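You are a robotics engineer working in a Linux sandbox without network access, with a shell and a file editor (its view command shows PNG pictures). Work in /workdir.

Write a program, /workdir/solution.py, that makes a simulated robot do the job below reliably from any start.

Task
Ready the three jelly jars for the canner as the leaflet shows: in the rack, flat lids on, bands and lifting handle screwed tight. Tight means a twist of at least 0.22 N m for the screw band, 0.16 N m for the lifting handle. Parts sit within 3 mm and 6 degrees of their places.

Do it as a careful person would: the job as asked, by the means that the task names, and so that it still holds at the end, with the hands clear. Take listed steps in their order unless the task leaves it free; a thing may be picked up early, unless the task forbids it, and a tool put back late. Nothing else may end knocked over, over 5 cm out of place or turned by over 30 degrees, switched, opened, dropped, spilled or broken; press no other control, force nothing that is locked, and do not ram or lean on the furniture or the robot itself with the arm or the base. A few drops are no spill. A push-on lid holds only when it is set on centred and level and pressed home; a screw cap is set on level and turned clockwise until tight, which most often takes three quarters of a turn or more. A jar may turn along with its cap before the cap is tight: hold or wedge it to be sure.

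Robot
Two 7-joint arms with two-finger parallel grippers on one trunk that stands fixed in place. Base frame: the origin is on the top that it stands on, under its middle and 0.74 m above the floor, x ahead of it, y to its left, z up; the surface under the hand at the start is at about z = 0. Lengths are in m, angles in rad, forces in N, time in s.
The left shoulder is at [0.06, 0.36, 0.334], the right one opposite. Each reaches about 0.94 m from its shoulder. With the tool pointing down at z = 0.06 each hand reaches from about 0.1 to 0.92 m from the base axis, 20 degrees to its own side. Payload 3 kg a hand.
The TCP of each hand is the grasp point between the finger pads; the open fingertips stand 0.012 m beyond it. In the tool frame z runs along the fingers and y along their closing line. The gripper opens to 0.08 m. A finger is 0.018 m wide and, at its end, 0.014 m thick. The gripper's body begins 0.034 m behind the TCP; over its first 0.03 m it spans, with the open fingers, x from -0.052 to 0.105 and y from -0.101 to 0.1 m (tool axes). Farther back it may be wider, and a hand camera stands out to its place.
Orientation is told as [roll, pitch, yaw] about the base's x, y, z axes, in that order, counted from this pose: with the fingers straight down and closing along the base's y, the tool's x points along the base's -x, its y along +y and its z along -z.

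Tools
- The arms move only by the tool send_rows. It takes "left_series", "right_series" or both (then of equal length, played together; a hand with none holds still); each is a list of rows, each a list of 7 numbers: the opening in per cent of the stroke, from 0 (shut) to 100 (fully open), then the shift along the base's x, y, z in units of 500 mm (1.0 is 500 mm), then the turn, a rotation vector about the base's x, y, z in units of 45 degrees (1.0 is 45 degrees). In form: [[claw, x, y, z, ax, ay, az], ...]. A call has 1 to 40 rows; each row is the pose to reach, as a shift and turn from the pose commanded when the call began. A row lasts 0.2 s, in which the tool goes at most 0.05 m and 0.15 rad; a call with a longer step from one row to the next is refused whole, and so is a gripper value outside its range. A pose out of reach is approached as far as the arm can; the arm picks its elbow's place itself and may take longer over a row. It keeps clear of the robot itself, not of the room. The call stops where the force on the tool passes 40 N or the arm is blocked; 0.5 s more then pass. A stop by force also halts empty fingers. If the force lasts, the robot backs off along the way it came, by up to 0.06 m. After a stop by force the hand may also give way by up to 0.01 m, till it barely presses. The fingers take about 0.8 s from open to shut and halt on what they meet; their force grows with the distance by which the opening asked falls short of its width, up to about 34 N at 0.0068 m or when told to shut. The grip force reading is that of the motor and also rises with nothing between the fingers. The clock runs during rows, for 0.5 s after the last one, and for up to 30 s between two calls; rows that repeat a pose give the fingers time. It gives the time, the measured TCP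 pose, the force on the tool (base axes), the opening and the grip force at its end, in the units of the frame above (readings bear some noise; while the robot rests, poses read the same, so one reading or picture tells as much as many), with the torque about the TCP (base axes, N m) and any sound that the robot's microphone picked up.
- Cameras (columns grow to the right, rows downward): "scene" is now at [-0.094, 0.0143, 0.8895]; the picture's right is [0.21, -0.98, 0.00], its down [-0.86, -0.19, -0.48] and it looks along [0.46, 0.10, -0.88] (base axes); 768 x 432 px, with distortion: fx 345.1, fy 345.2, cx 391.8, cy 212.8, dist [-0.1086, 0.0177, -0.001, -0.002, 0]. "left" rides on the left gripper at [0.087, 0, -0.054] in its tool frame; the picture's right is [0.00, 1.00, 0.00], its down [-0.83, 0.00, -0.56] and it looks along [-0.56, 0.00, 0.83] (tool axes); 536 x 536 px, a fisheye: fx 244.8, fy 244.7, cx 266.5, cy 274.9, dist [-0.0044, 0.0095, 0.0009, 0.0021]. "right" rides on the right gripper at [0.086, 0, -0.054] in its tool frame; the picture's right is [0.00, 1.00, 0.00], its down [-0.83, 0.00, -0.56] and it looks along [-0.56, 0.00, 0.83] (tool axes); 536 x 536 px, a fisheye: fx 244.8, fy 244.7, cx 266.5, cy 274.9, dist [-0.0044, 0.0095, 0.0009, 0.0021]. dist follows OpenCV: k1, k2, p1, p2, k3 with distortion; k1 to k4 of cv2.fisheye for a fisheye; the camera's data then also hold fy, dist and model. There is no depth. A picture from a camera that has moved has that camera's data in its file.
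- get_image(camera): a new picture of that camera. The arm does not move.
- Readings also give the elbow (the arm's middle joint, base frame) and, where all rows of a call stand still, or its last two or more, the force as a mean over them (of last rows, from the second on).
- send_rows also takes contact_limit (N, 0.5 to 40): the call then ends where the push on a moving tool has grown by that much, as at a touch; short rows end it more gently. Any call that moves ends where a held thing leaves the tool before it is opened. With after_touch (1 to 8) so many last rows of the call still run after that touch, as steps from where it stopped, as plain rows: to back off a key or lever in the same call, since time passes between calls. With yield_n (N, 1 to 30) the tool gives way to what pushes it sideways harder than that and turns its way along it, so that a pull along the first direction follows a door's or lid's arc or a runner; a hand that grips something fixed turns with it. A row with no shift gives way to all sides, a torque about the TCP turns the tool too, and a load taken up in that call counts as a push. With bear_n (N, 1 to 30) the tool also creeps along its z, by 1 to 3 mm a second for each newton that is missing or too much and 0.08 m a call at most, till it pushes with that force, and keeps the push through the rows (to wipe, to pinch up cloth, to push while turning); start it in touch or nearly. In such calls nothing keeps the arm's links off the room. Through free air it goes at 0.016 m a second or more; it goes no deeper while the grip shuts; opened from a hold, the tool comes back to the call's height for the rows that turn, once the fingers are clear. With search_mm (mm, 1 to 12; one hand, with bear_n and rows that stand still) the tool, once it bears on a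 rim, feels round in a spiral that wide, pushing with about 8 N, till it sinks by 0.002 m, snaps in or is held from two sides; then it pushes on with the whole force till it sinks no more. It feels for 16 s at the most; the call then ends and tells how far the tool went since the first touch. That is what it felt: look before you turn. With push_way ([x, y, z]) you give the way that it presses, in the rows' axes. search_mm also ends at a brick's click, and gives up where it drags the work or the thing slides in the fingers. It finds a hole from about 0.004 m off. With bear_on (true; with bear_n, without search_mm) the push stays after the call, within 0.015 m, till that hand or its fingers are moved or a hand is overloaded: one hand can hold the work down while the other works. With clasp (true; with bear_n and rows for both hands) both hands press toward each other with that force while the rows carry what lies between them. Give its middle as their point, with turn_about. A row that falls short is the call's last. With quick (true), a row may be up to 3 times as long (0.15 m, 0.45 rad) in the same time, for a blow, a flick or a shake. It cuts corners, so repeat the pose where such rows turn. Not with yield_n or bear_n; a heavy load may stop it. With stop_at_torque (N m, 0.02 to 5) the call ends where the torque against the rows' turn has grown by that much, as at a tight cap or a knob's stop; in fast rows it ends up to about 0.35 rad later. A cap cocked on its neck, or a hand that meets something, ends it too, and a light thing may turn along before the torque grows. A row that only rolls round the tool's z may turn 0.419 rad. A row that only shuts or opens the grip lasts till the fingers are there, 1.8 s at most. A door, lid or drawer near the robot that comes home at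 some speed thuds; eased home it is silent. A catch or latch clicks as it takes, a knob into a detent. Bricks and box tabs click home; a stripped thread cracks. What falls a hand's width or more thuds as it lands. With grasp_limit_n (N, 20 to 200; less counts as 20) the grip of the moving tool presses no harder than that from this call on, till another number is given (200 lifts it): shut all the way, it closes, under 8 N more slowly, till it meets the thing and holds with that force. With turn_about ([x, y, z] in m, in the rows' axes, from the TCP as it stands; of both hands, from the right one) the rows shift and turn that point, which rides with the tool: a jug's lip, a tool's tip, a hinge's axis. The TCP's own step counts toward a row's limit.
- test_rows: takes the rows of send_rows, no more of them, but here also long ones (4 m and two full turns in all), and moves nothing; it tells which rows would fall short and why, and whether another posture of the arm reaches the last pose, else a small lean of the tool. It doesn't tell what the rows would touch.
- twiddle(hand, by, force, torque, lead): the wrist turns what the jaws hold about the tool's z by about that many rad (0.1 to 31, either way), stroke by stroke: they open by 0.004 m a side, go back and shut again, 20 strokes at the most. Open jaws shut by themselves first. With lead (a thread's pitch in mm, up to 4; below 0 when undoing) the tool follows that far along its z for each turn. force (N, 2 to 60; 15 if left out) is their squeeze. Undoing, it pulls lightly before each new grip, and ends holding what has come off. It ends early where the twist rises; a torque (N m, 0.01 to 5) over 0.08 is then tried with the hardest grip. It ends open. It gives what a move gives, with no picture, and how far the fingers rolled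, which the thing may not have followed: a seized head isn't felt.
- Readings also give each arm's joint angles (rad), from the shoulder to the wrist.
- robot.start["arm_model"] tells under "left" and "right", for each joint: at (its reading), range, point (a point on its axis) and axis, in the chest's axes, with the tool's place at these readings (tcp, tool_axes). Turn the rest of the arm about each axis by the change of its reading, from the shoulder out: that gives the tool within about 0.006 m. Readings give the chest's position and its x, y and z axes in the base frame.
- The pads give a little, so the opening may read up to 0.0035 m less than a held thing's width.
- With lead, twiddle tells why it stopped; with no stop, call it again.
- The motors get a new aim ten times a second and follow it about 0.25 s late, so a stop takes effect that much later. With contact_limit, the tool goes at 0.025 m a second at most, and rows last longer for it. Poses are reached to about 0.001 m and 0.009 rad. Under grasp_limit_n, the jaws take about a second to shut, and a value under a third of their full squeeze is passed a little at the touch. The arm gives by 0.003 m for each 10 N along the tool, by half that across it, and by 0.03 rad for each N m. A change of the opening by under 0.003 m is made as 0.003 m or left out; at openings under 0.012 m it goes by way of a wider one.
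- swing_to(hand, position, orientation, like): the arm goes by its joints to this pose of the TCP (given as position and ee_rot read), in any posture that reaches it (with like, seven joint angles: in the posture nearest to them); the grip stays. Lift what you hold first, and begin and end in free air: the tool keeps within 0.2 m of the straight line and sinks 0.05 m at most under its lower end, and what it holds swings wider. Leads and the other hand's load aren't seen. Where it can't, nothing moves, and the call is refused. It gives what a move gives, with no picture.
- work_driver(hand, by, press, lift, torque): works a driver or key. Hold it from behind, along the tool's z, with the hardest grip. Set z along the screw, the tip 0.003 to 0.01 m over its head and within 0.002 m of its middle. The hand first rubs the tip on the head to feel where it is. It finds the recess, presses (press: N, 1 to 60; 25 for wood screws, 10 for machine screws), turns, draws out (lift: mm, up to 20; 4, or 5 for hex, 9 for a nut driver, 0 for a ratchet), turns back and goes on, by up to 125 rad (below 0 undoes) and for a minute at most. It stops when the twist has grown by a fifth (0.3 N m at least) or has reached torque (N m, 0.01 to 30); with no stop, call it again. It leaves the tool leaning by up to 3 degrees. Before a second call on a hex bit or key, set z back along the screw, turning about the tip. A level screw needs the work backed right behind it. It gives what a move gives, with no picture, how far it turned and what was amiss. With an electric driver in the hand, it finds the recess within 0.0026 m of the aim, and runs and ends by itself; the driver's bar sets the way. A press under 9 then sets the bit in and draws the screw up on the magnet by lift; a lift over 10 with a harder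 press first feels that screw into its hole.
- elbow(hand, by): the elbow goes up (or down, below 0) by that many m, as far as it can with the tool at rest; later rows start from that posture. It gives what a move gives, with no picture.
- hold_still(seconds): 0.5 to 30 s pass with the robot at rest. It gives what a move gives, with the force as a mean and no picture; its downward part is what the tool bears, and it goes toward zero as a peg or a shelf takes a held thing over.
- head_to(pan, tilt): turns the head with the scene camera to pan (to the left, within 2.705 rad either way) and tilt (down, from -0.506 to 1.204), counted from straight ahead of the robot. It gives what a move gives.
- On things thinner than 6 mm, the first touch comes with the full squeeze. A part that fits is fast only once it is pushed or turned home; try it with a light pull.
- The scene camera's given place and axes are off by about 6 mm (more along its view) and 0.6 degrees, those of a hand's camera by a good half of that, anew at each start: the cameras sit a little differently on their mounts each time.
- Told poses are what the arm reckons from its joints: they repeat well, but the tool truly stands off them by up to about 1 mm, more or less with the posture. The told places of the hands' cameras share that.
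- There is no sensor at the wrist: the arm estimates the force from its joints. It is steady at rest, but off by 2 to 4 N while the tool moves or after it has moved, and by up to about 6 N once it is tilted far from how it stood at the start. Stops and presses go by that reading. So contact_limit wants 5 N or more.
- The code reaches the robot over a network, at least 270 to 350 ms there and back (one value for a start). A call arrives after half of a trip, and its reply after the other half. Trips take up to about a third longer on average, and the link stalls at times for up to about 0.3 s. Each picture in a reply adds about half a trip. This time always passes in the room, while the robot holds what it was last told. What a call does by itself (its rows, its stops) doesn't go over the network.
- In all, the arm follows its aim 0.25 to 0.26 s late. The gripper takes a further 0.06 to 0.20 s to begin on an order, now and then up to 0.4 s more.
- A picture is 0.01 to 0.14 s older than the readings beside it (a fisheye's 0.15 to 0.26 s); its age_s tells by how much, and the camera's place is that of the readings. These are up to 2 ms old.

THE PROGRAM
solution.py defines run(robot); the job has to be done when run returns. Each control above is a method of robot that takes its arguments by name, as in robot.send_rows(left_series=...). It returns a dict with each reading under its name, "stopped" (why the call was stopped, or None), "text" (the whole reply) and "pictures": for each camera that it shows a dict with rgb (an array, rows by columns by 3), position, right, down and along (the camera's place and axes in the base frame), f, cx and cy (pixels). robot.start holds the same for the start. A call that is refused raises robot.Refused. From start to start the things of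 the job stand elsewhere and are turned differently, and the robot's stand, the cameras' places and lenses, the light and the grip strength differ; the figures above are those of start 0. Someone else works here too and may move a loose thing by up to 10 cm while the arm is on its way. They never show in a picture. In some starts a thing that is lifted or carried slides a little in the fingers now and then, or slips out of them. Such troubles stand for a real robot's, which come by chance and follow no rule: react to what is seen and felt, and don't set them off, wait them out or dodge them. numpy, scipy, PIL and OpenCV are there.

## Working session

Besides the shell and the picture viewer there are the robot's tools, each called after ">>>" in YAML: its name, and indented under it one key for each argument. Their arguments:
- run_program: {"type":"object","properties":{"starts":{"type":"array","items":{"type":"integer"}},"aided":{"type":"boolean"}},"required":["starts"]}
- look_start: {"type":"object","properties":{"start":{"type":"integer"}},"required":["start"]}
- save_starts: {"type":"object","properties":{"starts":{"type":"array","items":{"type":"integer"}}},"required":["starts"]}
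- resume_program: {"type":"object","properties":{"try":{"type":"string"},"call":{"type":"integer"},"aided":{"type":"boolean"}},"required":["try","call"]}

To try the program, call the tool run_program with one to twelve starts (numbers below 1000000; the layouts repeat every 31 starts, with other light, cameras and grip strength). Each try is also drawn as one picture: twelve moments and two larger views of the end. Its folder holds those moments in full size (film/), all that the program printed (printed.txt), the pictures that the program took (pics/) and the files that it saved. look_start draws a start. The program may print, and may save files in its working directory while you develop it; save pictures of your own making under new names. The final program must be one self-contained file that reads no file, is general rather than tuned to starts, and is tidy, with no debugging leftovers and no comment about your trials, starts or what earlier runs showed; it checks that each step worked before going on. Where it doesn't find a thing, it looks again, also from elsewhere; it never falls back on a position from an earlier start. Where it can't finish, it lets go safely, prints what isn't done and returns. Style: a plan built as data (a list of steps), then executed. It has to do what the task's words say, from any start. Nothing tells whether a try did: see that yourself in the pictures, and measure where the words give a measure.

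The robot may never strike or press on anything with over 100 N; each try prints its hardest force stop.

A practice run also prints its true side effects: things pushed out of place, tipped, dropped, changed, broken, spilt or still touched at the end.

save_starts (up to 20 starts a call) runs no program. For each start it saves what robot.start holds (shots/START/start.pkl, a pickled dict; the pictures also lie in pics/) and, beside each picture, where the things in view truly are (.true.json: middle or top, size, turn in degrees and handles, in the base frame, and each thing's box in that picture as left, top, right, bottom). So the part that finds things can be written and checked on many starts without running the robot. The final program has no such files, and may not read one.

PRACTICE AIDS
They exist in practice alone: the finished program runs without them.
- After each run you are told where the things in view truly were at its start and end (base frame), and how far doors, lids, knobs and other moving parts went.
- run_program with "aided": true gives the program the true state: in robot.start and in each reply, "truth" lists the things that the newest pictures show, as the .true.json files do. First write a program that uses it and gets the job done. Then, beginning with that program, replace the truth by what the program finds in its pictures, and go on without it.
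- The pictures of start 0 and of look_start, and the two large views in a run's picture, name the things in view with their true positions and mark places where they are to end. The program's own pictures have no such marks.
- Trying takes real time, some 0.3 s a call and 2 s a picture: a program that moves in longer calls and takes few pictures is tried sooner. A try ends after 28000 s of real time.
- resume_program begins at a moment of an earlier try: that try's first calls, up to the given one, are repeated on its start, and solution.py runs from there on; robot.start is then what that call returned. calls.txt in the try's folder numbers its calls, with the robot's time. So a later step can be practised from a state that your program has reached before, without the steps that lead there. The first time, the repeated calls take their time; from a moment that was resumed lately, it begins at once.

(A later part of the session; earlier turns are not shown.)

```bash
cd /workdir/dev/src; cat 30_camera.py 32_fit.py 34_rack.py
```

```text
# --------------------------------------------------------------------------- cameras

def camera_pose(picture):
    axes = np.transpose([picture["right"], picture["down"], picture["along"]])
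    return frame(picture["position"], Rotation.from_matrix(axes).as_matrix())


def sample(image, pixels):
    """Values of an image between its pixels."""
    flat = np.asarray(pixels, np.float32).reshape(-1, 2)
    padded = np.pad(flat, ((0, -len(flat) % 512 or 512), (0, 0))).reshape(-1, 512, 2)
    values = cv2.remap(image, padded, None, cv2.INTER_LINEAR, borderMode=cv2.BORDER_REPLICATE)
    return values.reshape(-1, *image.shape[2:])[:len(flat)].reshape(*np.shape(pixels)[:-1], *image.shape[2:])


def blur(image, sigma):
    return cv2.GaussianBlur(np.asarray(image, np.float32), (0, 0), sigma)


def ramp(value, low, high):
    return np.clip((value - low) / (high - low), 0.0, 1.0)


def chroma_of(rgb):
    light = np.log(blur(rgb, 0.8) + 6.0)
    return light[..., (0, 2)] - light[..., 1:2]


class View:
    """A picture with its lens and pose, its colours sorted by material, and what the gripper hides."""

    def __init__(self, picture, pose=None, tool=None, opening=STROKE, felt=None):
        self.pose = camera_pose(picture) if pose is None else pose
        self.tool = tool
        self.focal = np.array([picture["f"], picture["fy"]])
        self.middle = np.array([picture["cx"], picture["cy"]])
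        self.dist, self.fisheye = np.asarray(picture["dist"], float), picture["model"] == "fisheye"
        self.rgb = blur(picture["rgb"], 0.7)
        self.free = self.free_mask(opening)
        self.felt = self.felt_colour() if felt is None else felt
        self.rgb *= np.exp(np.insert(FELT_CHROMA - self.felt, 1, 0.0)).astype(np.float32)

    @property
    def eye(self):
        return self.pose[:3, 3]

    def project(self, points):
        """Pixels of points in the base frame; those behind the lens fall outside the picture."""
        local, k = (points - self.eye) @ self.pose[:3, :3], self.dist
        if self.fisheye:
            off = np.hypot(local[..., 0], local[..., 1]) + 1e-12
            angle = np.arctan2(off, local[..., 2])
            bent = angle * np.polyval([*k[::-1], 1.0], angle ** 2)
            return local[..., :2] * (bent / off)[..., None] * self.focal + self.middle
        x, y = np.moveaxis(local[..., :2] / np.maximum(local[..., 2:], 1e-6), -1, 0)
        r2 = x * x + y * y
        gain = np.polyval([k[4], k[1], k[0], 1.0], r2)
        flat = np.stack([x * gain + 2 * k[2] * x * y + k[3] * (r2 + 2 * x * x),
                         y * gain + k[2] * (r2 + 2 * y * y) + 2 * k[3] * x * y], -1)
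        return np.clip(flat, -9.0, 9.0) * self.focal + self.middle

    def free_mask(self, opening):
        """One where the picture shows the room, zero at its rim and on the gripper."""
        free = np.zeros(self.rgb.shape[:2], np.uint8)
        if self.fisheye:
            cv2.circle(free, tuple(np.round(self.middle).astype(int).tolist()), len(free) // 2 - 10, 1, -1)
        else:
            free[:] = 1
        if self.tool is not None:
            parts = [grid((-0.032, 0.033), (y, y + 0.025), (-0.1, -0.033)) for y in np.arange(-0.15, 0.15, 0.025)]
            for side in (-1.0, 1.0):
                inner = opening / 2.0 - 0.001
                parts += [grid((-0.01, 0.01), side * (inner + np.array([0.0, 0.017])), (-0.012, 0.013)),
                          grid((-0.012, 0.012), side * (inner + np.array([0.004, 0.028])), (-0.034, -0.008))]
            for part in parts:
                cv2.fillConvexPoly(free, cv2.convexHull(self.project(carry(self.tool, part)).astype(np.int32)), 0)
        return cv2.erode(free, np.ones((7, 7), np.uint8), borderValue=0).astype(np.float32)

    def felt_colour(self):
        """Red and blue against green on the table's felt, the greenest thing in view."""
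        pixels = self.project(grid(np.linspace(0.15, 0.55, 30), np.linspace(-0.5, 0.5, 70), (0.0,)))
        table = sample(chroma_of(self.rgb), pixels)[sample(self.free, pixels) > 0.5]
        return np.median(table[table[:, 0] < np.percentile(table[:, 0], 20) + 0.08], 0)

    @cached_property
    def maps(self):
        """For each material a map from 0 to 1, and the logarithm of the brightness."""
        red, blue = np.moveaxis(chroma_of(self.rgb) - np.float32(FELT_CHROMA), -1, 0)
        felt = 1.0 - ramp(red, 0.07, 0.17)
        jelly = ramp(red, 0.42, 0.7) * ramp(red + blue, 0.45, 0.7)
        gold = ramp(-blue, 0.35, 0.6) * ramp(-red - blue, -0.1, 0.15)
        grey = ramp(red + blue, 0.1, 0.25) * ramp(blue - 0.25 * red, -0.16, -0.04) * (1.0 - ramp(red, 0.4, 0.55))
        wood = ramp(red, 0.15, 0.3) * ramp(0.25 * red - blue, 0.1, 0.22) * (1.0 - np.maximum(jelly, gold))
        plain = np.maximum(grey, 1.0 - np.max([felt, jelly, gold, wood], 0))
        return {"felt": felt, "jelly": jelly, "gold": gold, "grey": grey, "wood": wood, "plain": plain,
                "light": np.log(blur(self.rgb[..., 1], 0.8) + 6.0)}

    def cover(self, points):
        """Leaves out the part of the picture that a thing with these points takes up."""
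        cv2.fillConvexPoly(self.free, cv2.convexHull(self.project(points).astype(np.int32)), 0.0)

    def read(self, name, points):
        """A map's values at points in the base frame, and whether the picture shows them."""
        pixels = self.project(points)
        return sample(self.maps[name], pixels), sample(self.free, pixels)


def seen(views, name, points):
    """A map's mean over the views that show each point; zero where none does."""
    values, shown = np.swapaxes([view.read(name, points) for view in views], 0, 1)
    return (values * shown).sum(0) / np.maximum(shown.sum(0), 0.5)


def sheet(low, high, height, step):
    """A level grid of points, as an image whose rows go along x and whose columns go along y."""
    xs, ys = np.arange(low[0], high[0], step), np.arange(low[1], high[1], step)
    return grid(xs, ys, (height,)).reshape(len(xs), len(ys), 3)


def ring_mean(image, inner, outer, step):
    """Around each point of a sheet, the mean between two radii."""
    span = np.arange(-int(outer / step), int(outer / step) + 1) * step
    radius = np.hypot(span[:, None], span)
    kernel = ((radius >= inner) & (radius <= outer)).astype(np.float32)
    return cv2.filter2D(np.asarray(image, np.float32), -1, kernel / kernel.sum(), borderType=cv2.BORDER_CONSTANT)


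def peaks(score, points, count, apart, least=-np.inf):
    """The points with the highest scores, no two of them close together."""
    score, points, found = score.ravel().copy(), points.reshape(-1, 3), []
    while len(found) < count and score.max() > least:
        found.append(points[np.argmax(score)])
        score[np.linalg.norm(points - found[-1], axis=1) < apart] = -np.inf
    return found


# --------------------------------------------------------------------------- fitting outlines

def circle_edge(radius, height, facing=1.0, count=48):
    """Points of a circle about z, with the way (out or in) in which the seen surface ends."""
    return ring(radius, height, count), ring(facing, 0.0, count)


def join(*edges):
    return tuple(np.vstack(part) for part in zip(*edges))


def part_of(edge, keep):
    return edge[0][keep], edge[1][keep]


def silhouette(profile, eye, spacing=0.003):
    """Outline of a turned shape (radius and height, from the bottom up) as seen from a point."""
    profile = np.asarray(profile, float)
    start, end = profile[:-1], profile[1:]
    normal = unit((end - start)[:, ::-1] * (1.0, -1.0))
    cosine = (np.sum(normal * start, 1) - normal[:, 1] * eye[2]) / (normal[:, 0] * np.hypot(*eye[:2]) + 1e-12)
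    limit = np.arccos(np.clip(cosine, -1.0, 1.0))
    share = lambda length: (np.arange(round(length / spacing)) + 0.5)[:, None] / max(round(length / spacing), 1)
    rows = []
    for k in range(len(start)):
        if abs(cosine[k]) < 1.0:
            a, b = np.r_[start[k], limit[k], normal[k]], np.r_[end[k], limit[k], normal[k]]
            rows.append(a + share(np.linalg.norm(b - a)) * (b - a))
        if k:
            a, b = np.r_[start[k], limit[k - 1], normal[k - 1]], np.r_[start[k], limit[k], normal[k]]
            rows.append(a + share(start[k, 0] * abs(limit[k] - limit[k - 1])) * (b - a))
    rows = np.vstack(rows)
    radius, height, angle, out, up = np.vstack([rows, rows * (1, 1, -1, 1, 1)]).T
    way = np.stack([np.cos(angle + np.arctan2(eye[1], eye[0])), np.sin(angle + np.arctan2(eye[1], eye[0])), 0 * angle], -1)
    points, rough = way * radius[:, None] + height[:, None] * Z, way * out[:, None] + up[:, None] * Z
    sight, around = unit(eye - points), np.cross(Z, way)
    across = np.cross(around, sight)
    on_face = np.abs(np.sum(rough * sight, 1)) < 1e-6
    normals = unit(np.where(on_face[:, None], rough, across * np.sign(np.sum(across * rough, 1))[:, None]))
    ray = points[:, None] + sight[:, None] * np.linspace(-0.05, 0.05, 26)[:, None]
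    inside = np.hypot(ray[..., 0], ray[..., 1]) < np.interp(ray[..., 2], profile[:, 1], profile[:, 0]) - 0.0005
    return points[~inside.any(1)], normals[~inside.any(1)]


def hidden(points, eye, solids):
    """Which points lie behind one of the solids."""
    if not len(points):
        return np.zeros(0, bool)
    depth = np.linspace(0.0, 1.0, 25)[1:, None] ** 2
    return clearance(points[:, None] + (eye - points)[:, None] * depth, solids, most=0.002) < 0.0


def free_motions(pose, shifts=(X, Y, Z), turns=None):
    """The small motions that a fit may use, about the pose's own origin; it may tip unless told otherwise."""
    turns = pose[:3, :2].T if turns is None else turns
    return np.array([[*way, 0, 0, 0] for way in shifts] + [[0, 0, 0, *(25.0 * np.asarray(way))] for way in turns], float)


def sliding(pose):
    return free_motions(pose, (X, Y), ())


def moved(pose, change):
    return frame(pose[:3, 3] + change[:3], nudge(change)[:3, :3] @ pose[:3, :3])


def find_edges(view, shape, pose, reach, hiders):
    """For the outline points that a view shows: points, pixels, pixel normals, offsets to edges, strengths."""
    points, normals = shape.outline(carry(inverse(pose), [view.eye])[0])
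    points, normals = carry(pose, points), normals @ pose[:3, :3].T
    keep = (sample(view.free, view.project(points)) > 0.5) & ~hidden(points, view.eye, hiders)
    points, normals = points[keep], normals[keep]
    pixels = view.project(points)
    across = unit(view.project(points + 1e-4 * normals) - pixels)
    span = max(reach * view.focal[0] / np.linalg.norm(pose[:3, 3] - view.eye), 1.5)
    offsets = np.arange(-np.ceil(span) - 1.5, np.ceil(span) + 2.0, 0.5)
    line = sample(view.rgb, pixels[:, None] + offsets[:, None] * across[:, None])
    strength, offsets = shape.contrast(line[:, :-4], line[:, 4:]), offsets[2:-2]
    crest = (strength[:, 1:-1] >= strength[:, :-2]) & (strength[:, 1:-1] > strength[:, 2:])
    worth = np.maximum(strength[:, 1:-1], 0.0) ** 0.5 * crest * np.exp(-0.7 * (offsets[1:-1] / span) ** 2)
    rows, best = np.arange(len(points)), np.argmax(worth, 1) + 1
    before, top, after = (strength[rows, best + k] for k in (-1, 0, 1))
    fine = np.clip(0.25 * (before - after) / np.minimum(before - 2.0 * top + after, -1e-9), -0.25, 0.25)
    return points, pixels, across, offsets[best] + fine, np.clip(top, 0.0, 1.0) * (worth[rows, best - 1] > 0.0)


def fit(views, shape, pose, reaches=(0.008, 0.005, 0.003, 0.002, 0.0015), motions=free_motions, hiders=()):
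    """Moves a shape onto the edges in the views. Gives its pose and the share of its outline that fits."""
    for reach in reaches:
        ways, slopes, offsets, weights = motions(pose), [], [], []
        for view in views:
            points, pixels, across, offset, strength = find_edges(view, shape, pose, reach, hiders)
            steps = ways[:, None, :3] + np.cross(ways[:, None, 3:], points - pose[:3, 3])
            slopes.append(np.sum((view.project(points + 1e-5 * steps) - pixels) * across, -1).T / 1e-5)
            offsets.append(offset)
            weights.append(strength)
        slopes, offsets, weights = np.vstack(slopes), np.concatenate(offsets), np.concatenate(weights)
        change = np.zeros(len(ways))
        for slack in 250.0 * reach * np.array([3.0, 2.0, 1.5, 1.2, 1.2]):
            weight = weights / (1.0 + ((offsets - slopes @ change) / max(slack, 0.6)) ** 2)
            normal = (slopes.T * weight) @ slopes + np.eye(len(ways)) / 0.002 ** 2
            change = np.linalg.solve(normal, (slopes.T * weight) @ offsets)
        pose = moved(pose, change @ ways)
    return pose, agreement(views, shape, pose, hiders)


def agreement(views, shape, pose, hiders=()):
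    """The share of a shape's outline that lies on edges; low as well where little of it shows."""
    offsets, strengths = np.hstack([find_edges(view, shape, pose, 0.0015, hiders)[3:] for view in views])
    return np.sum(strengths * np.exp(-0.5 * (offsets / 0.9) ** 2)) / max(len(offsets), 25)


def best_fit(views, shape, poses, keep=3, **options):
    """The best fit from several first guesses."""
    rough = sorted((fit(views, shape, pose, (0.009, 0.006, 0.004), **options) for pose in poses), key=lambda f: -f[1])
    return max((fit(views, shape, pose, (0.004, 0.003, 0.002, 0.0015), **options) for pose, _ in rough[:keep]),
               key=lambda f: f[1])


def step_of(weights, full, floor=12.0):
    """Contrast: how far a mix of red, green and blue falls from inside to outside, against the brightness."""
    return lambda inner, outer: (inner - outer) @ np.float32(weights) / (full * ((inner + outer).mean(-1) / 2.0 + floor))


def any_step(inner, outer):
    """Contrast of any change in brightness or, counting more, in colour."""
    change = np.log((inner + 8.0) / (outer + 8.0))
    light = change.mean(-1)
    return np.sqrt(np.minimum(light ** 2, 0.05 + 0.1 * light ** 2) + 8.0 * np.var(change, -1)) / 0.2


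# --------------------------------------------------------------------------- finding the rack

CUPS = ring(CUP_SPREAD, RACK_FLOOR, 3)
HOLES = CUPS[:, None] + carry(spin(Z, np.pi / 2.0), np.vstack([np.zeros(3), ring(HOLE_SPREAD, 0.0, 6)]))


class Rack:
    """The disc with three cups round a stud; its frame lies on the table, with x toward the first cup."""

    contrast = staticmethod(step_of((1.0, -1.5, 0.6), 0.12))

    def outline(self, eye):
        return circle_edge(RACK_RADIUS, 0.002, count=120)

    def solids(self, pose):
        return [Solid(pose, (RACK_RADIUS - 0.001, 0.001)), Solid(pose, (0.008, CUP_RIM))] + [
            Solid(pose @ frame(cup * (1.0, 1.0, 0.0)), (0.031, CUP_RIM)) for cup in CUPS]


RACK = Rack()


def spot_rack(views, low=(0.1, -0.55), high=(0.65, 0.55)):
    """The middle of the disc that has felt round it and none on it, with how well it stands out."""
    step = 0.003
    points = sheet(low, high, RACK_FLOOR, step)
    felt = seen(views, "felt", points)
    metal = seen(views, "grey", points) + seen(views, "jelly", points)
    score = (ring_mean(metal - felt, 0.0, RACK_RADIUS - 0.003, step)
             + ring_mean(felt - metal, RACK_RADIUS + 0.003, RACK_RADIUS + 0.02, step)) / 2.0
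    return peaks(score, points, 1, 0.0)[0] * (1.0, 1.0, 0.0), score.max()


def find_holes(view, middle, cups=(0, 1, 2), yaws=np.radians(np.arange(-60.0, 60.0, 3.0)), reach=0.03):
    """The rack's rough pose by the holes in the given cups, which holes were found, and their pixels."""
    step, half = 0.0005, 0.082 + reach
    points = sheet(middle - half, middle + half, RACK_FLOOR, step)
    light, shown = view.read("light", points)
    dark = np.clip(blur(light, 0.004 / step) - blur(light, 0.0016 / step), -0.3, 0.3) * shown
    index = lambda spots: tuple(np.moveaxis(np.round((spots[..., :2] - points[0, 0, :2]) / step).astype(int), -1, 0))
    shifts = lambda most, by: grid(*[np.arange(-most, most + 1e-9, by)] * 2, (0.0,))
    poses = (frame(middle + shifts(reach, 0.002))[:, None] @ spin(Z, yaws)).reshape(-1, 4, 4)
    loose = cv2.dilate(dark, np.ones((7, 7), np.uint8))
    pose = poses[np.argmax(loose[index(carry(poses, HOLES[list(cups)].reshape(-1, 3)))].sum(1))]
    found, spots = [], []
    for holes in HOLES[list(cups)]:
        tries = carry(pose, holes) + shifts(0.005, step)[:, None]
        for hole, row, column in zip(holes, *index(tries[np.argmax(dark[index(tries)].sum(1))])):
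            patch = np.s_[row - 7:row + 8, column - 7:column + 8]
            top = np.unravel_index(np.argmax(dark[patch]), (15, 15))
            sight = view.eye - points[row, column]
            at_rim = points[row, column] + sight * (CUP_RIM - RACK_FLOOR) / sight[2] - carry(pose, holes)[0]
            whole = shown[patch].min() > 0.5 and np.hypot(*at_rim[:2]) < 0.026
            if whole and dark[patch].max() > 0.05 and 2 < min(top) and max(top) < 12:
                weight = np.maximum(dark[patch] - 0.6 * dark[patch].max(), 0.0)
                found.append(hole)
                spots.append(np.tensordot(weight, points[patch], 2) / weight.sum())
    return pose, np.reshape(found, (-1, 3)), view.project(np.reshape(spots, (-1, 3)))


def fit_holes(views, rack, cups):
    """The rack's pose made exact by the holes that show in the given cups."""
    middle, yaw = rack[:3, 3], turn_between(Z, X, rack[:3, 0])
    sightings = [(view, *find_holes(view, middle, cups, yaw + np.radians(np.arange(-6.0, 7.0, 1.5)), 0.004)[1:])
                 for view in views]

    def misses(x):
        return np.concatenate([(x - (*middle[:2], yaw)) / (0.004, 0.004, 0.2)] + [
            (view.project(carry(level_pose(*x), holes)) - pixels).ravel() for view, holes, pixels in sightings])

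    best = least_squares(misses, (*middle[:2], yaw), loss="soft_l1", f_scale=0.7, x_scale=0.01).x
    log("     holes", [len(s[1]) for s in sightings], (best - (*middle[:2], yaw)) * (1000, 1000, 57.3), "rms", np.sqrt(np.mean(misses(best) ** 2)))  # dev
    return level_pose(*best)


def calibrate(views, mount, middle):
    """The camera's true place on the tool and the rack's pose, from several views of the empty rack."""
    sightings = [(view, *find_holes(view, middle)) for view in views]
    sightings = [sighting for sighting in sightings if len(sighting[2]) >= 12]
    if len(sightings) < 2:
        return None
    first = sightings[0][1]
    yaw = np.arctan2(first[1, 0], first[0, 0])

    def misses(x):
        out = [x[:3] / 0.01, x[3:6] / 0.01]
        for view, pose, holes, pixels in sightings:
            thirds = np.round(turn_between(Z, first[:3, 0], pose[:3, 0]) / (2.0 * np.pi / 3.0))
            view.pose = view.tool @ mount @ nudge(x[:6])
            out.append((view.project(carry(level_pose(*x[6:8], x[8] + thirds * 2.0 * np.pi / 3.0), holes)) - pixels).ravel())
        return np.concatenate(out)

    fit = least_squares(misses, [0, 0, 0, 0, 0, 0, *first[:2, 3], yaw], loss="soft_l1", f_scale=0.5, x_scale=0.01)
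    log("calibrate", fit.x, "rms", np.sqrt(np.mean(misses(fit.x)[6:] ** 2)), [len(s[2]) for s in sightings])  # dev
    if np.median(np.abs(misses(fit.x))) > 1.0:
        return None
    return mount @ nudge(fit.x[:6]), level_pose(*fit.x[6:])
```

```bash
cd /workdir/dev/src; cat 35_table.py 36_things.py
```

```text
# --------------------------------------------------------------------------- finding the table, boards and leaflet

def table_edge(views, rack, way, least):
    """How far the felt goes along x or y before the wooden rim and the wall; least where that doesn't show."""
    reach = np.arange(rack[:3, 3] @ way + 0.32, rack[:3, 3] @ way + 0.8, 0.004)
    across = Y if way[0] else X
    points = reach[:, None, None] * way + (np.arange(-0.7, 0.7, 0.01) + rack[:3, 3] @ across)[:, None] * across
    rim = np.min([seen(views, name, points + out * way)
                  for name, out in (("felt", -0.04), ("felt", -0.02), ("wood", 0.0))], 0).sum(1)
    log("edge", way, reach[np.argmax(rim)] - rack[:3, 3] @ way, rim.max())  # dev
    return max(reach[np.argmax(rim)] + 0.005, least) if rim.max() > 4.0 else least


def level_motions(pose):
    return free_motions(pose, (X, Y), (0.25 * Z,))


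def line_edge(a, b, outward, spacing=0.005):
    points = np.linspace(a, b, int(np.linalg.norm(np.subtract(a, b)) / spacing))[1:-1]
    return points, np.broadcast_to(unit(outward), points.shape)


class Board:
    """A wooden board; its frame lies on the table under its middle."""

    contrast = staticmethod(step_of((1.0, -1.0, 0.0), 0.15))

    def __init__(self, length, width, socket=None):
        self.half, self.socket = np.array([length, width]) / 2.0, socket

    def outline(self, eye):
        x, y = self.half
        return join(*(line_edge((side * x, -y, BOARD_TOP), (side * x, y, BOARD_TOP), side * X) for side in (-1, 1)),
                    *(line_edge((-x, side * y, BOARD_TOP), (x, side * y, BOARD_TOP), side * Y) for side in (-1, 1)))

    def find(self, views, low, high):
        """Its pose, with x toward the socket if it has one, and how well it stands out."""
        step, yaws = 0.005, np.radians(np.arange(-90.0, 90.0, 4.0))
        points, offsets = sheet(low, high, BOARD_TOP, step), sheet((-0.2, -0.2), (0.201, 0.201), 0.0, step)
        wood = np.float32(seen(views, "wood", points) - seen(views, "felt", points))
        scores = []
        for yaw in yaws:
            beyond = (np.abs(offsets @ spin(Z, yaw)[:3, :2]) - self.half).max(-1)
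            inside, around = beyond < 0.0, (beyond > 0.0) & (beyond < 0.02)
            kernel = np.float32(inside / inside.sum() - around / around.sum())
            scores.append(cv2.filter2D(wood, -1, kernel, borderType=cv2.BORDER_CONSTANT) / 2.0)
        turn, row, column = np.unravel_index(np.argmax(scores), np.shape(scores))
        pose = fit(views, self, level_pose(*points[row, column, :2], yaws[turn]), motions=level_motions)[0]
        if self.socket:
            pose = max((pose, pose @ spin(Z, np.pi)), key=lambda way: -seen(
                views, "wood", carry(way, ring(0.003, 0.04, 8) + self.socket * X)).mean() + seen(
                views, "wood", carry(way, ring(0.011, 0.04, 8) + self.socket * X)).mean())
        return pose, np.max(scores)

    def solids(self, pose):
        socket = [Solid(pose @ frame(self.socket * X), (0.015, 0.04))] if self.socket else []
        return [Solid(pose, (*self.half, BOARD_TOP))] + socket


class Leaflet:
    """The folded card that stands behind the rack; its frame lies on the table under its ridge."""

    depth, width, height = 0.0965, 0.21, 0.265
    contrast = staticmethod(any_step)

    def face(self, across, up):
        """Points of the printed face, or of the table before it where up is below zero."""
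        y, up = grid(across, up).T
        return np.stack([np.where(up > 0.0, up * self.depth / self.height, up) - self.depth, y, np.maximum(up, 0.0)], -1)

    def outline(self, eye):
        foot = self.face((-self.width, self.width), (0.0,))
        top = self.face((-self.width, self.width), (0.15,))
        return join(line_edge(*foot, (-self.depth, 0.0, -self.height)),
                    line_edge(foot[0], top[0], -Y), line_edge(foot[1], top[1], Y))

    def find(self, views, rack):
        """Its pose, and how well it stands out."""
        inside = np.vstack([self.face(np.linspace(-0.2, 0.2, 15), (0.008, 0.02)),
                            self.face((-0.2, -0.19, 0.19, 0.2), np.linspace(0.01, 0.07, 4))])
        around = np.vstack([self.face(np.linspace(-0.2, 0.2, 15), (-0.006, -0.018)),
                            self.face((-0.23, -0.22, 0.22, 0.23), np.linspace(0.01, 0.07, 4))])
        spots = rack[:3, 3] + grid(np.arange(0.18, 0.36, 0.008), np.arange(-0.25, 0.25, 0.008), (0.0,))
        poses = (frame(spots)[:, None] @ spin(Z, np.radians(np.arange(-9.0, 10.0, 3.0)))).reshape(-1, 4, 4)
        scores = seen(views, "plain", carry(poses, inside)).mean(1) - seen(views, "plain", carry(poses, around)).mean(1)
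        return fit(views, self, poses[np.argmax(scores)], (0.006, 0.004, 0.003, 0.002), level_motions)[0], scores.max()

    def solids(self, pose):
        lean, half = np.arctan2(self.depth, self.height), np.hypot(self.depth, self.height) / 2.0
        faces = [frame((0.0, 0.0, self.height)) @ spin(Y, side * lean) @ frame((side * 0.015, 0.0, -half))
                 for side in (-1.0, 1.0)]
        return [Solid(pose @ face, (0.016, self.width, half)) for face in faces] + [
            Solid(pose, (self.depth / 2.0, self.width, self.height / 2.0))]


JAR_BOARD, LID_BOARD, LEAFLET = Board(0.3, 0.1, socket=0.13), Board(0.26, 0.17), Leaflet()


# --------------------------------------------------------------------------- the things and how they look

def leaning(tilt, count):
    """Axes that lean by tilt degrees, all round."""
    return list(ring(np.sin(np.radians(tilt)), np.cos(np.radians(tilt)), count))


class Area:
    """The part of the table that is searched: round a point, and not under the leaflet."""

    def __init__(self, middle, radius, leaflet):
        self.middle, self.radius, self.leaflet = middle, radius, leaflet

    def holds(self, points):
        local = np.abs(carry(inverse(self.leaflet), points))
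        return ((np.linalg.norm((points - self.middle)[..., :2], axis=-1) < self.radius) & (points[..., 0] > 0.06)
                & ((local[..., 0] > LEAFLET.depth) | (local[..., 1] > LEAFLET.width)))

    def sheet(self, height, step):
        return sheet(self.middle - self.radius - 0.04, self.middle + self.radius + 0.04, height, step)

    def peaks(self, score, points, count, apart, least):
        return peaks(score * self.holds(points), points, count, apart, least)


Thread = namedtuple("Thread", "home press torque least_turn quick_turn most_turn")


class Kind:
    """A turned part: its frame lies in its middle, with z toward the end that belongs on top."""

    name = ""
    parts = ()                # the cylinders that make it up: radius, bottom, top
    grips = ()                # heights of the grasp point above its middle, the best first
    spare_grips = ()          # more of them, good enough to move it to a better spot
    pitches = (0, 0)          # the tool's lean (degrees) against its axis with which it can be put in place
    rests = ()                # leans (degrees) with which it can be let go on the table, the best first
    seat = 0.0                # height of its middle as it is put in place
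    way_in = 0.0              # how far above that it is still clear of everything
    play = 0.0                # how far off centre it may then be
    thread = None
    least_fit = 0.5
    contrast = None

    @property
    def bottom(self):
        return self.parts[0][1]

    def solids(self, pose):
        return [Solid(pose @ frame((low + high) / 2.0 * Z), (radius, (high - low) / 2.0))
                for radius, low, high in self.parts]

    def points(self):
        return np.vstack([ring(radius, height, 12) for radius, low, high in self.parts
                          for height in np.linspace(low, high, int((high - low) / 0.02) + 2)])

    def width(self, height):
        return 2.0 * min(self.parts, key=lambda part: max(part[1] - height, height - part[2]))[0]

    def lowest(self, pose):
        return carry(pose, self.points())[..., 2].min(-1)

    def fit(self, views, poses, **options):
        return best_fit(views, self, poses, **options)

    def settle(self, views, pose, **options):
        """A thing that nearly stands on the table, a board or a pedestal does so exactly."""
        level = min((0.0, BOARD_TOP, PEDESTAL_TOP), key=lambda top: abs(pose[2, 3] + self.bottom - top))
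        if tilt_of(pose) > np.radians(8.0) or abs(pose[2, 3] + self.bottom - level) > 0.005:
            return pose
        standing = frame((*pose[:2, 3], level - self.bottom))
        return fit(views, self, standing, (0.004, 0.002, 0.0015), sliding, **options)[0]


class Jar(Kind):
    name = "jar"
    parts = ((0.027, -0.031, 0.016), (0.0225, 0.016, 0.031))
    grips, spare_grips, pitches, rests = (0.012, 0.006), (0.0,), (-16, 16), (0, 8, 15, 90)
    seat, way_in, play = 0.034, 0.03, 0.005
    least_fit = 0.45
    jelly = ((0.0, -0.0275), (0.021, -0.0275), (0.024, -0.0245), (0.024, 0.0115), (0.0204, 0.018), (0.0204, 0.0235),
             (0.0, 0.0235))
    contrast = staticmethod(step_of((0.65, -1.0, 0.3), 0.12))

    def outline(self, eye):
        """The jelly through the glass and, seen from above, its brighter top inside the mouth."""
        body = silhouette(self.jelly, eye)
        slant = np.degrees(angle_between(eye, Z))
        if slant > 60.0:
            return body
        near = circle_edge(0.0201, 0.031)[0] @ unit(eye * (1.0, 1.0, 0.0)) / 0.0201
        top = join(part_of(circle_edge(0.0204, 0.0235), near < 0.0), part_of(circle_edge(0.0201, 0.031), near > 0.35))
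        return top if slant < 18.0 else join(top, part_of(body, body[0][:, 2] < 0.012))

    def guesses(self, views, area):
        points = np.array([area.sheet(height, 0.003) for height in (0.035, 0.06)])
        score = np.array([ring_mean(seen(views, "jelly", layer), 0.0, 0.024, 0.003) for layer in points])
        return [[along(spot * (1.0, 1.0, 0.85), axis) for axis in [Z] + leaning(25, 4) + leaning(90, 8)]
                for spot in area.peaks(score, points, 5, 0.045, 0.3)]

    def fit(self, views, poses, **options):
        """The jelly narrows toward the mouth; both ways round are tried."""
        found = best_fit(views, self, poses, **options)
        flipped = best_fit(views, self, [found[0] @ spin(X, np.pi, -0.002 * Z)], **options)
        log("     jar ways", found[1], flipped[1])  # dev
        return max(found, flipped, key=lambda f: f[1] + 0.08 * f[0][2, 2])


class Lid(Kind):
    name = "lid"
    parts = ((0.0245, -0.0025, 0.0025),)
    grips, spare_grips, pitches, rests = (0.005, 0.008, 0.0103), (0.0,), (-8, 8), (0, 15, 30, 45)
    seat, way_in, play = 0.065, 0.012, 0.0022
    contrast = staticmethod(step_of((0.15, 0.75, -1.6), 0.2))

    def outline(self, eye):
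        return silhouette(((0.0, -0.0005), (0.0246, -0.0005), (0.0246, 0.002), (0.0, 0.002)), eye)

    def guesses(self, views, area):
        points = np.array([area.sheet(height, 0.003) for height in (0.005, 0.017, 0.03, 0.048, 0.067)])
        gold = [seen(views, "gold", layer) for layer in points]
        score = np.array([ring_mean(g, 0.0, 0.023, 0.003) - 2.0 * ring_mean(g, 0.028, 0.04, 0.003) for g in gold])
        return [[along(spot, axis) for axis in [Z] + leaning(25, 4)] for spot in area.peaks(score, points, 5, 0.04, 0.2)]


class Band(Kind):
    name = "band"
    parts = ((0.028, -0.0075, 0.0075),)
    grips, spare_grips, pitches, rests = (0.006, 0.009), (0.0,), (-8, 8), (0, 15, 30, 45, 90)
    seat, way_in, play = 0.068, 0.015, 0.004
    thread = Thread(home=0.062, press=25.0, torque=0.4, least_turn=3.5, quick_turn=5.5, most_turn=16.0)
    least_fit = 0.55
    contrast = staticmethod(step_of((-0.3, 0.0, 1.0), 0.15))

    def outline(self, eye):
        return join(circle_edge(0.0274, 0.0068), circle_edge(0.0183, 0.0068, -1.0, 36))

    def guesses(self, views, area):
        points = np.array([area.sheet(height, 0.002) for height in (0.015, 0.027, 0.042, 0.058, 0.075)])
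        grey = [seen(views, "grey", layer) for layer in points]
        score = np.array([ring_mean(g, 0.018, 0.027, 0.002) - 0.5 * ring_mean(g, 0.0, 0.012, 0.002)
                          - ring_mean(g, 0.033, 0.04, 0.002) for g in grey])
        return [[along(spot - 0.007 * axis, axis) for axis in [Z] + leaning(20, 6)]
                for spot in area.peaks(score, points, 6, 0.035, 0.15)]


class Handle(Kind):
    name = "handle"
    parts = ((0.0065, -0.06, 0.038), (0.017, 0.038, 0.06))
    grips, spare_grips, pitches, rests = (0.049,), (0.02, 0.0, -0.02, -0.04, -0.052), (-64, 8), (85,)
    seat, way_in, play = 0.076, 0.018, 0.006
    thread = Thread(home=0.072, press=22.0, torque=0.3, least_turn=9.0, quick_turn=17.0, most_turn=45.0)
    least_fit = 0.4
    shape = ((0.0, -0.06), (0.006, -0.06), (0.006, 0.038), (0.013, 0.0381), (0.0165, 0.042), (0.0165, 0.056),
             (0.013, 0.06), (0.0, 0.06))
    contrast = staticmethod(any_step)

    def outline(self, eye):
        return silhouette(self.shape, eye)

    def likeness(self, views, poses):
        """How much the colours at each pose are those of a dark knob on a lighter metal tube."""
        knob = carry(poses, np.vstack([ring(0.009, height, 4) for height in (0.044, 0.054)]))
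        tube = carry(poses, np.linspace(-0.055, 0.03, 10)[:, None] * Z)
        darker = seen(views, "light", tube).mean(-1) - seen(views, "light", knob).mean(-1)
        return seen(views, "grey", knob).mean(-1) * seen(views, "plain", tube).mean(-1) * ramp(darker, -0.1, 0.5)

    def guesses(self, views, area):
        found = []
        for height, axes in ((0.024, leaning(81, 90)), (0.121, [Z])):
            points = area.sheet(height, 0.003)
            light = seen(views, "light", points)
            darker = ramp(ring_mean(light, 0.019, 0.03, 0.003) - ring_mean(light, 0.0, 0.012, 0.003), -0.3, 0.5)
            for knob in area.peaks(ring_mean(seen(views, "grey", points), 0.0, 0.013, 0.003) * darker, points, 8, 0.025, 0.2):
                poses = np.array([along(knob - 0.049 * axis, axis) for axis in axes])
                tubes = [seen(views, "plain", carry(poses, np.linspace(-0.055, 0.03, 10)[:, None] * Z)
                              + aside * np.cross(Z, axes)[:, None]).mean(-1) for aside in (0.0, -0.014, 0.014)]
                score = self.likeness(views, poses) * (tubes[0] - 0.4 * (tubes[1] + tubes[2]))
                if score.max() > 0.1:
                    found.append([shifted(poses[np.argmax(score)], rise * Z) for rise in (0.0, -0.006, 0.006)])
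        return found

    def fit(self, views, poses, **options):
        pose, score = best_fit(views, self, poses, **options)
        log("     handle", score, self.likeness(views, pose))  # dev
        return pose, score * ramp(self.likeness(views, pose), 0.0, 0.5)


JAR, LID, BAND, HANDLE = KINDS = Jar(), Lid(), Band(), Handle()
```

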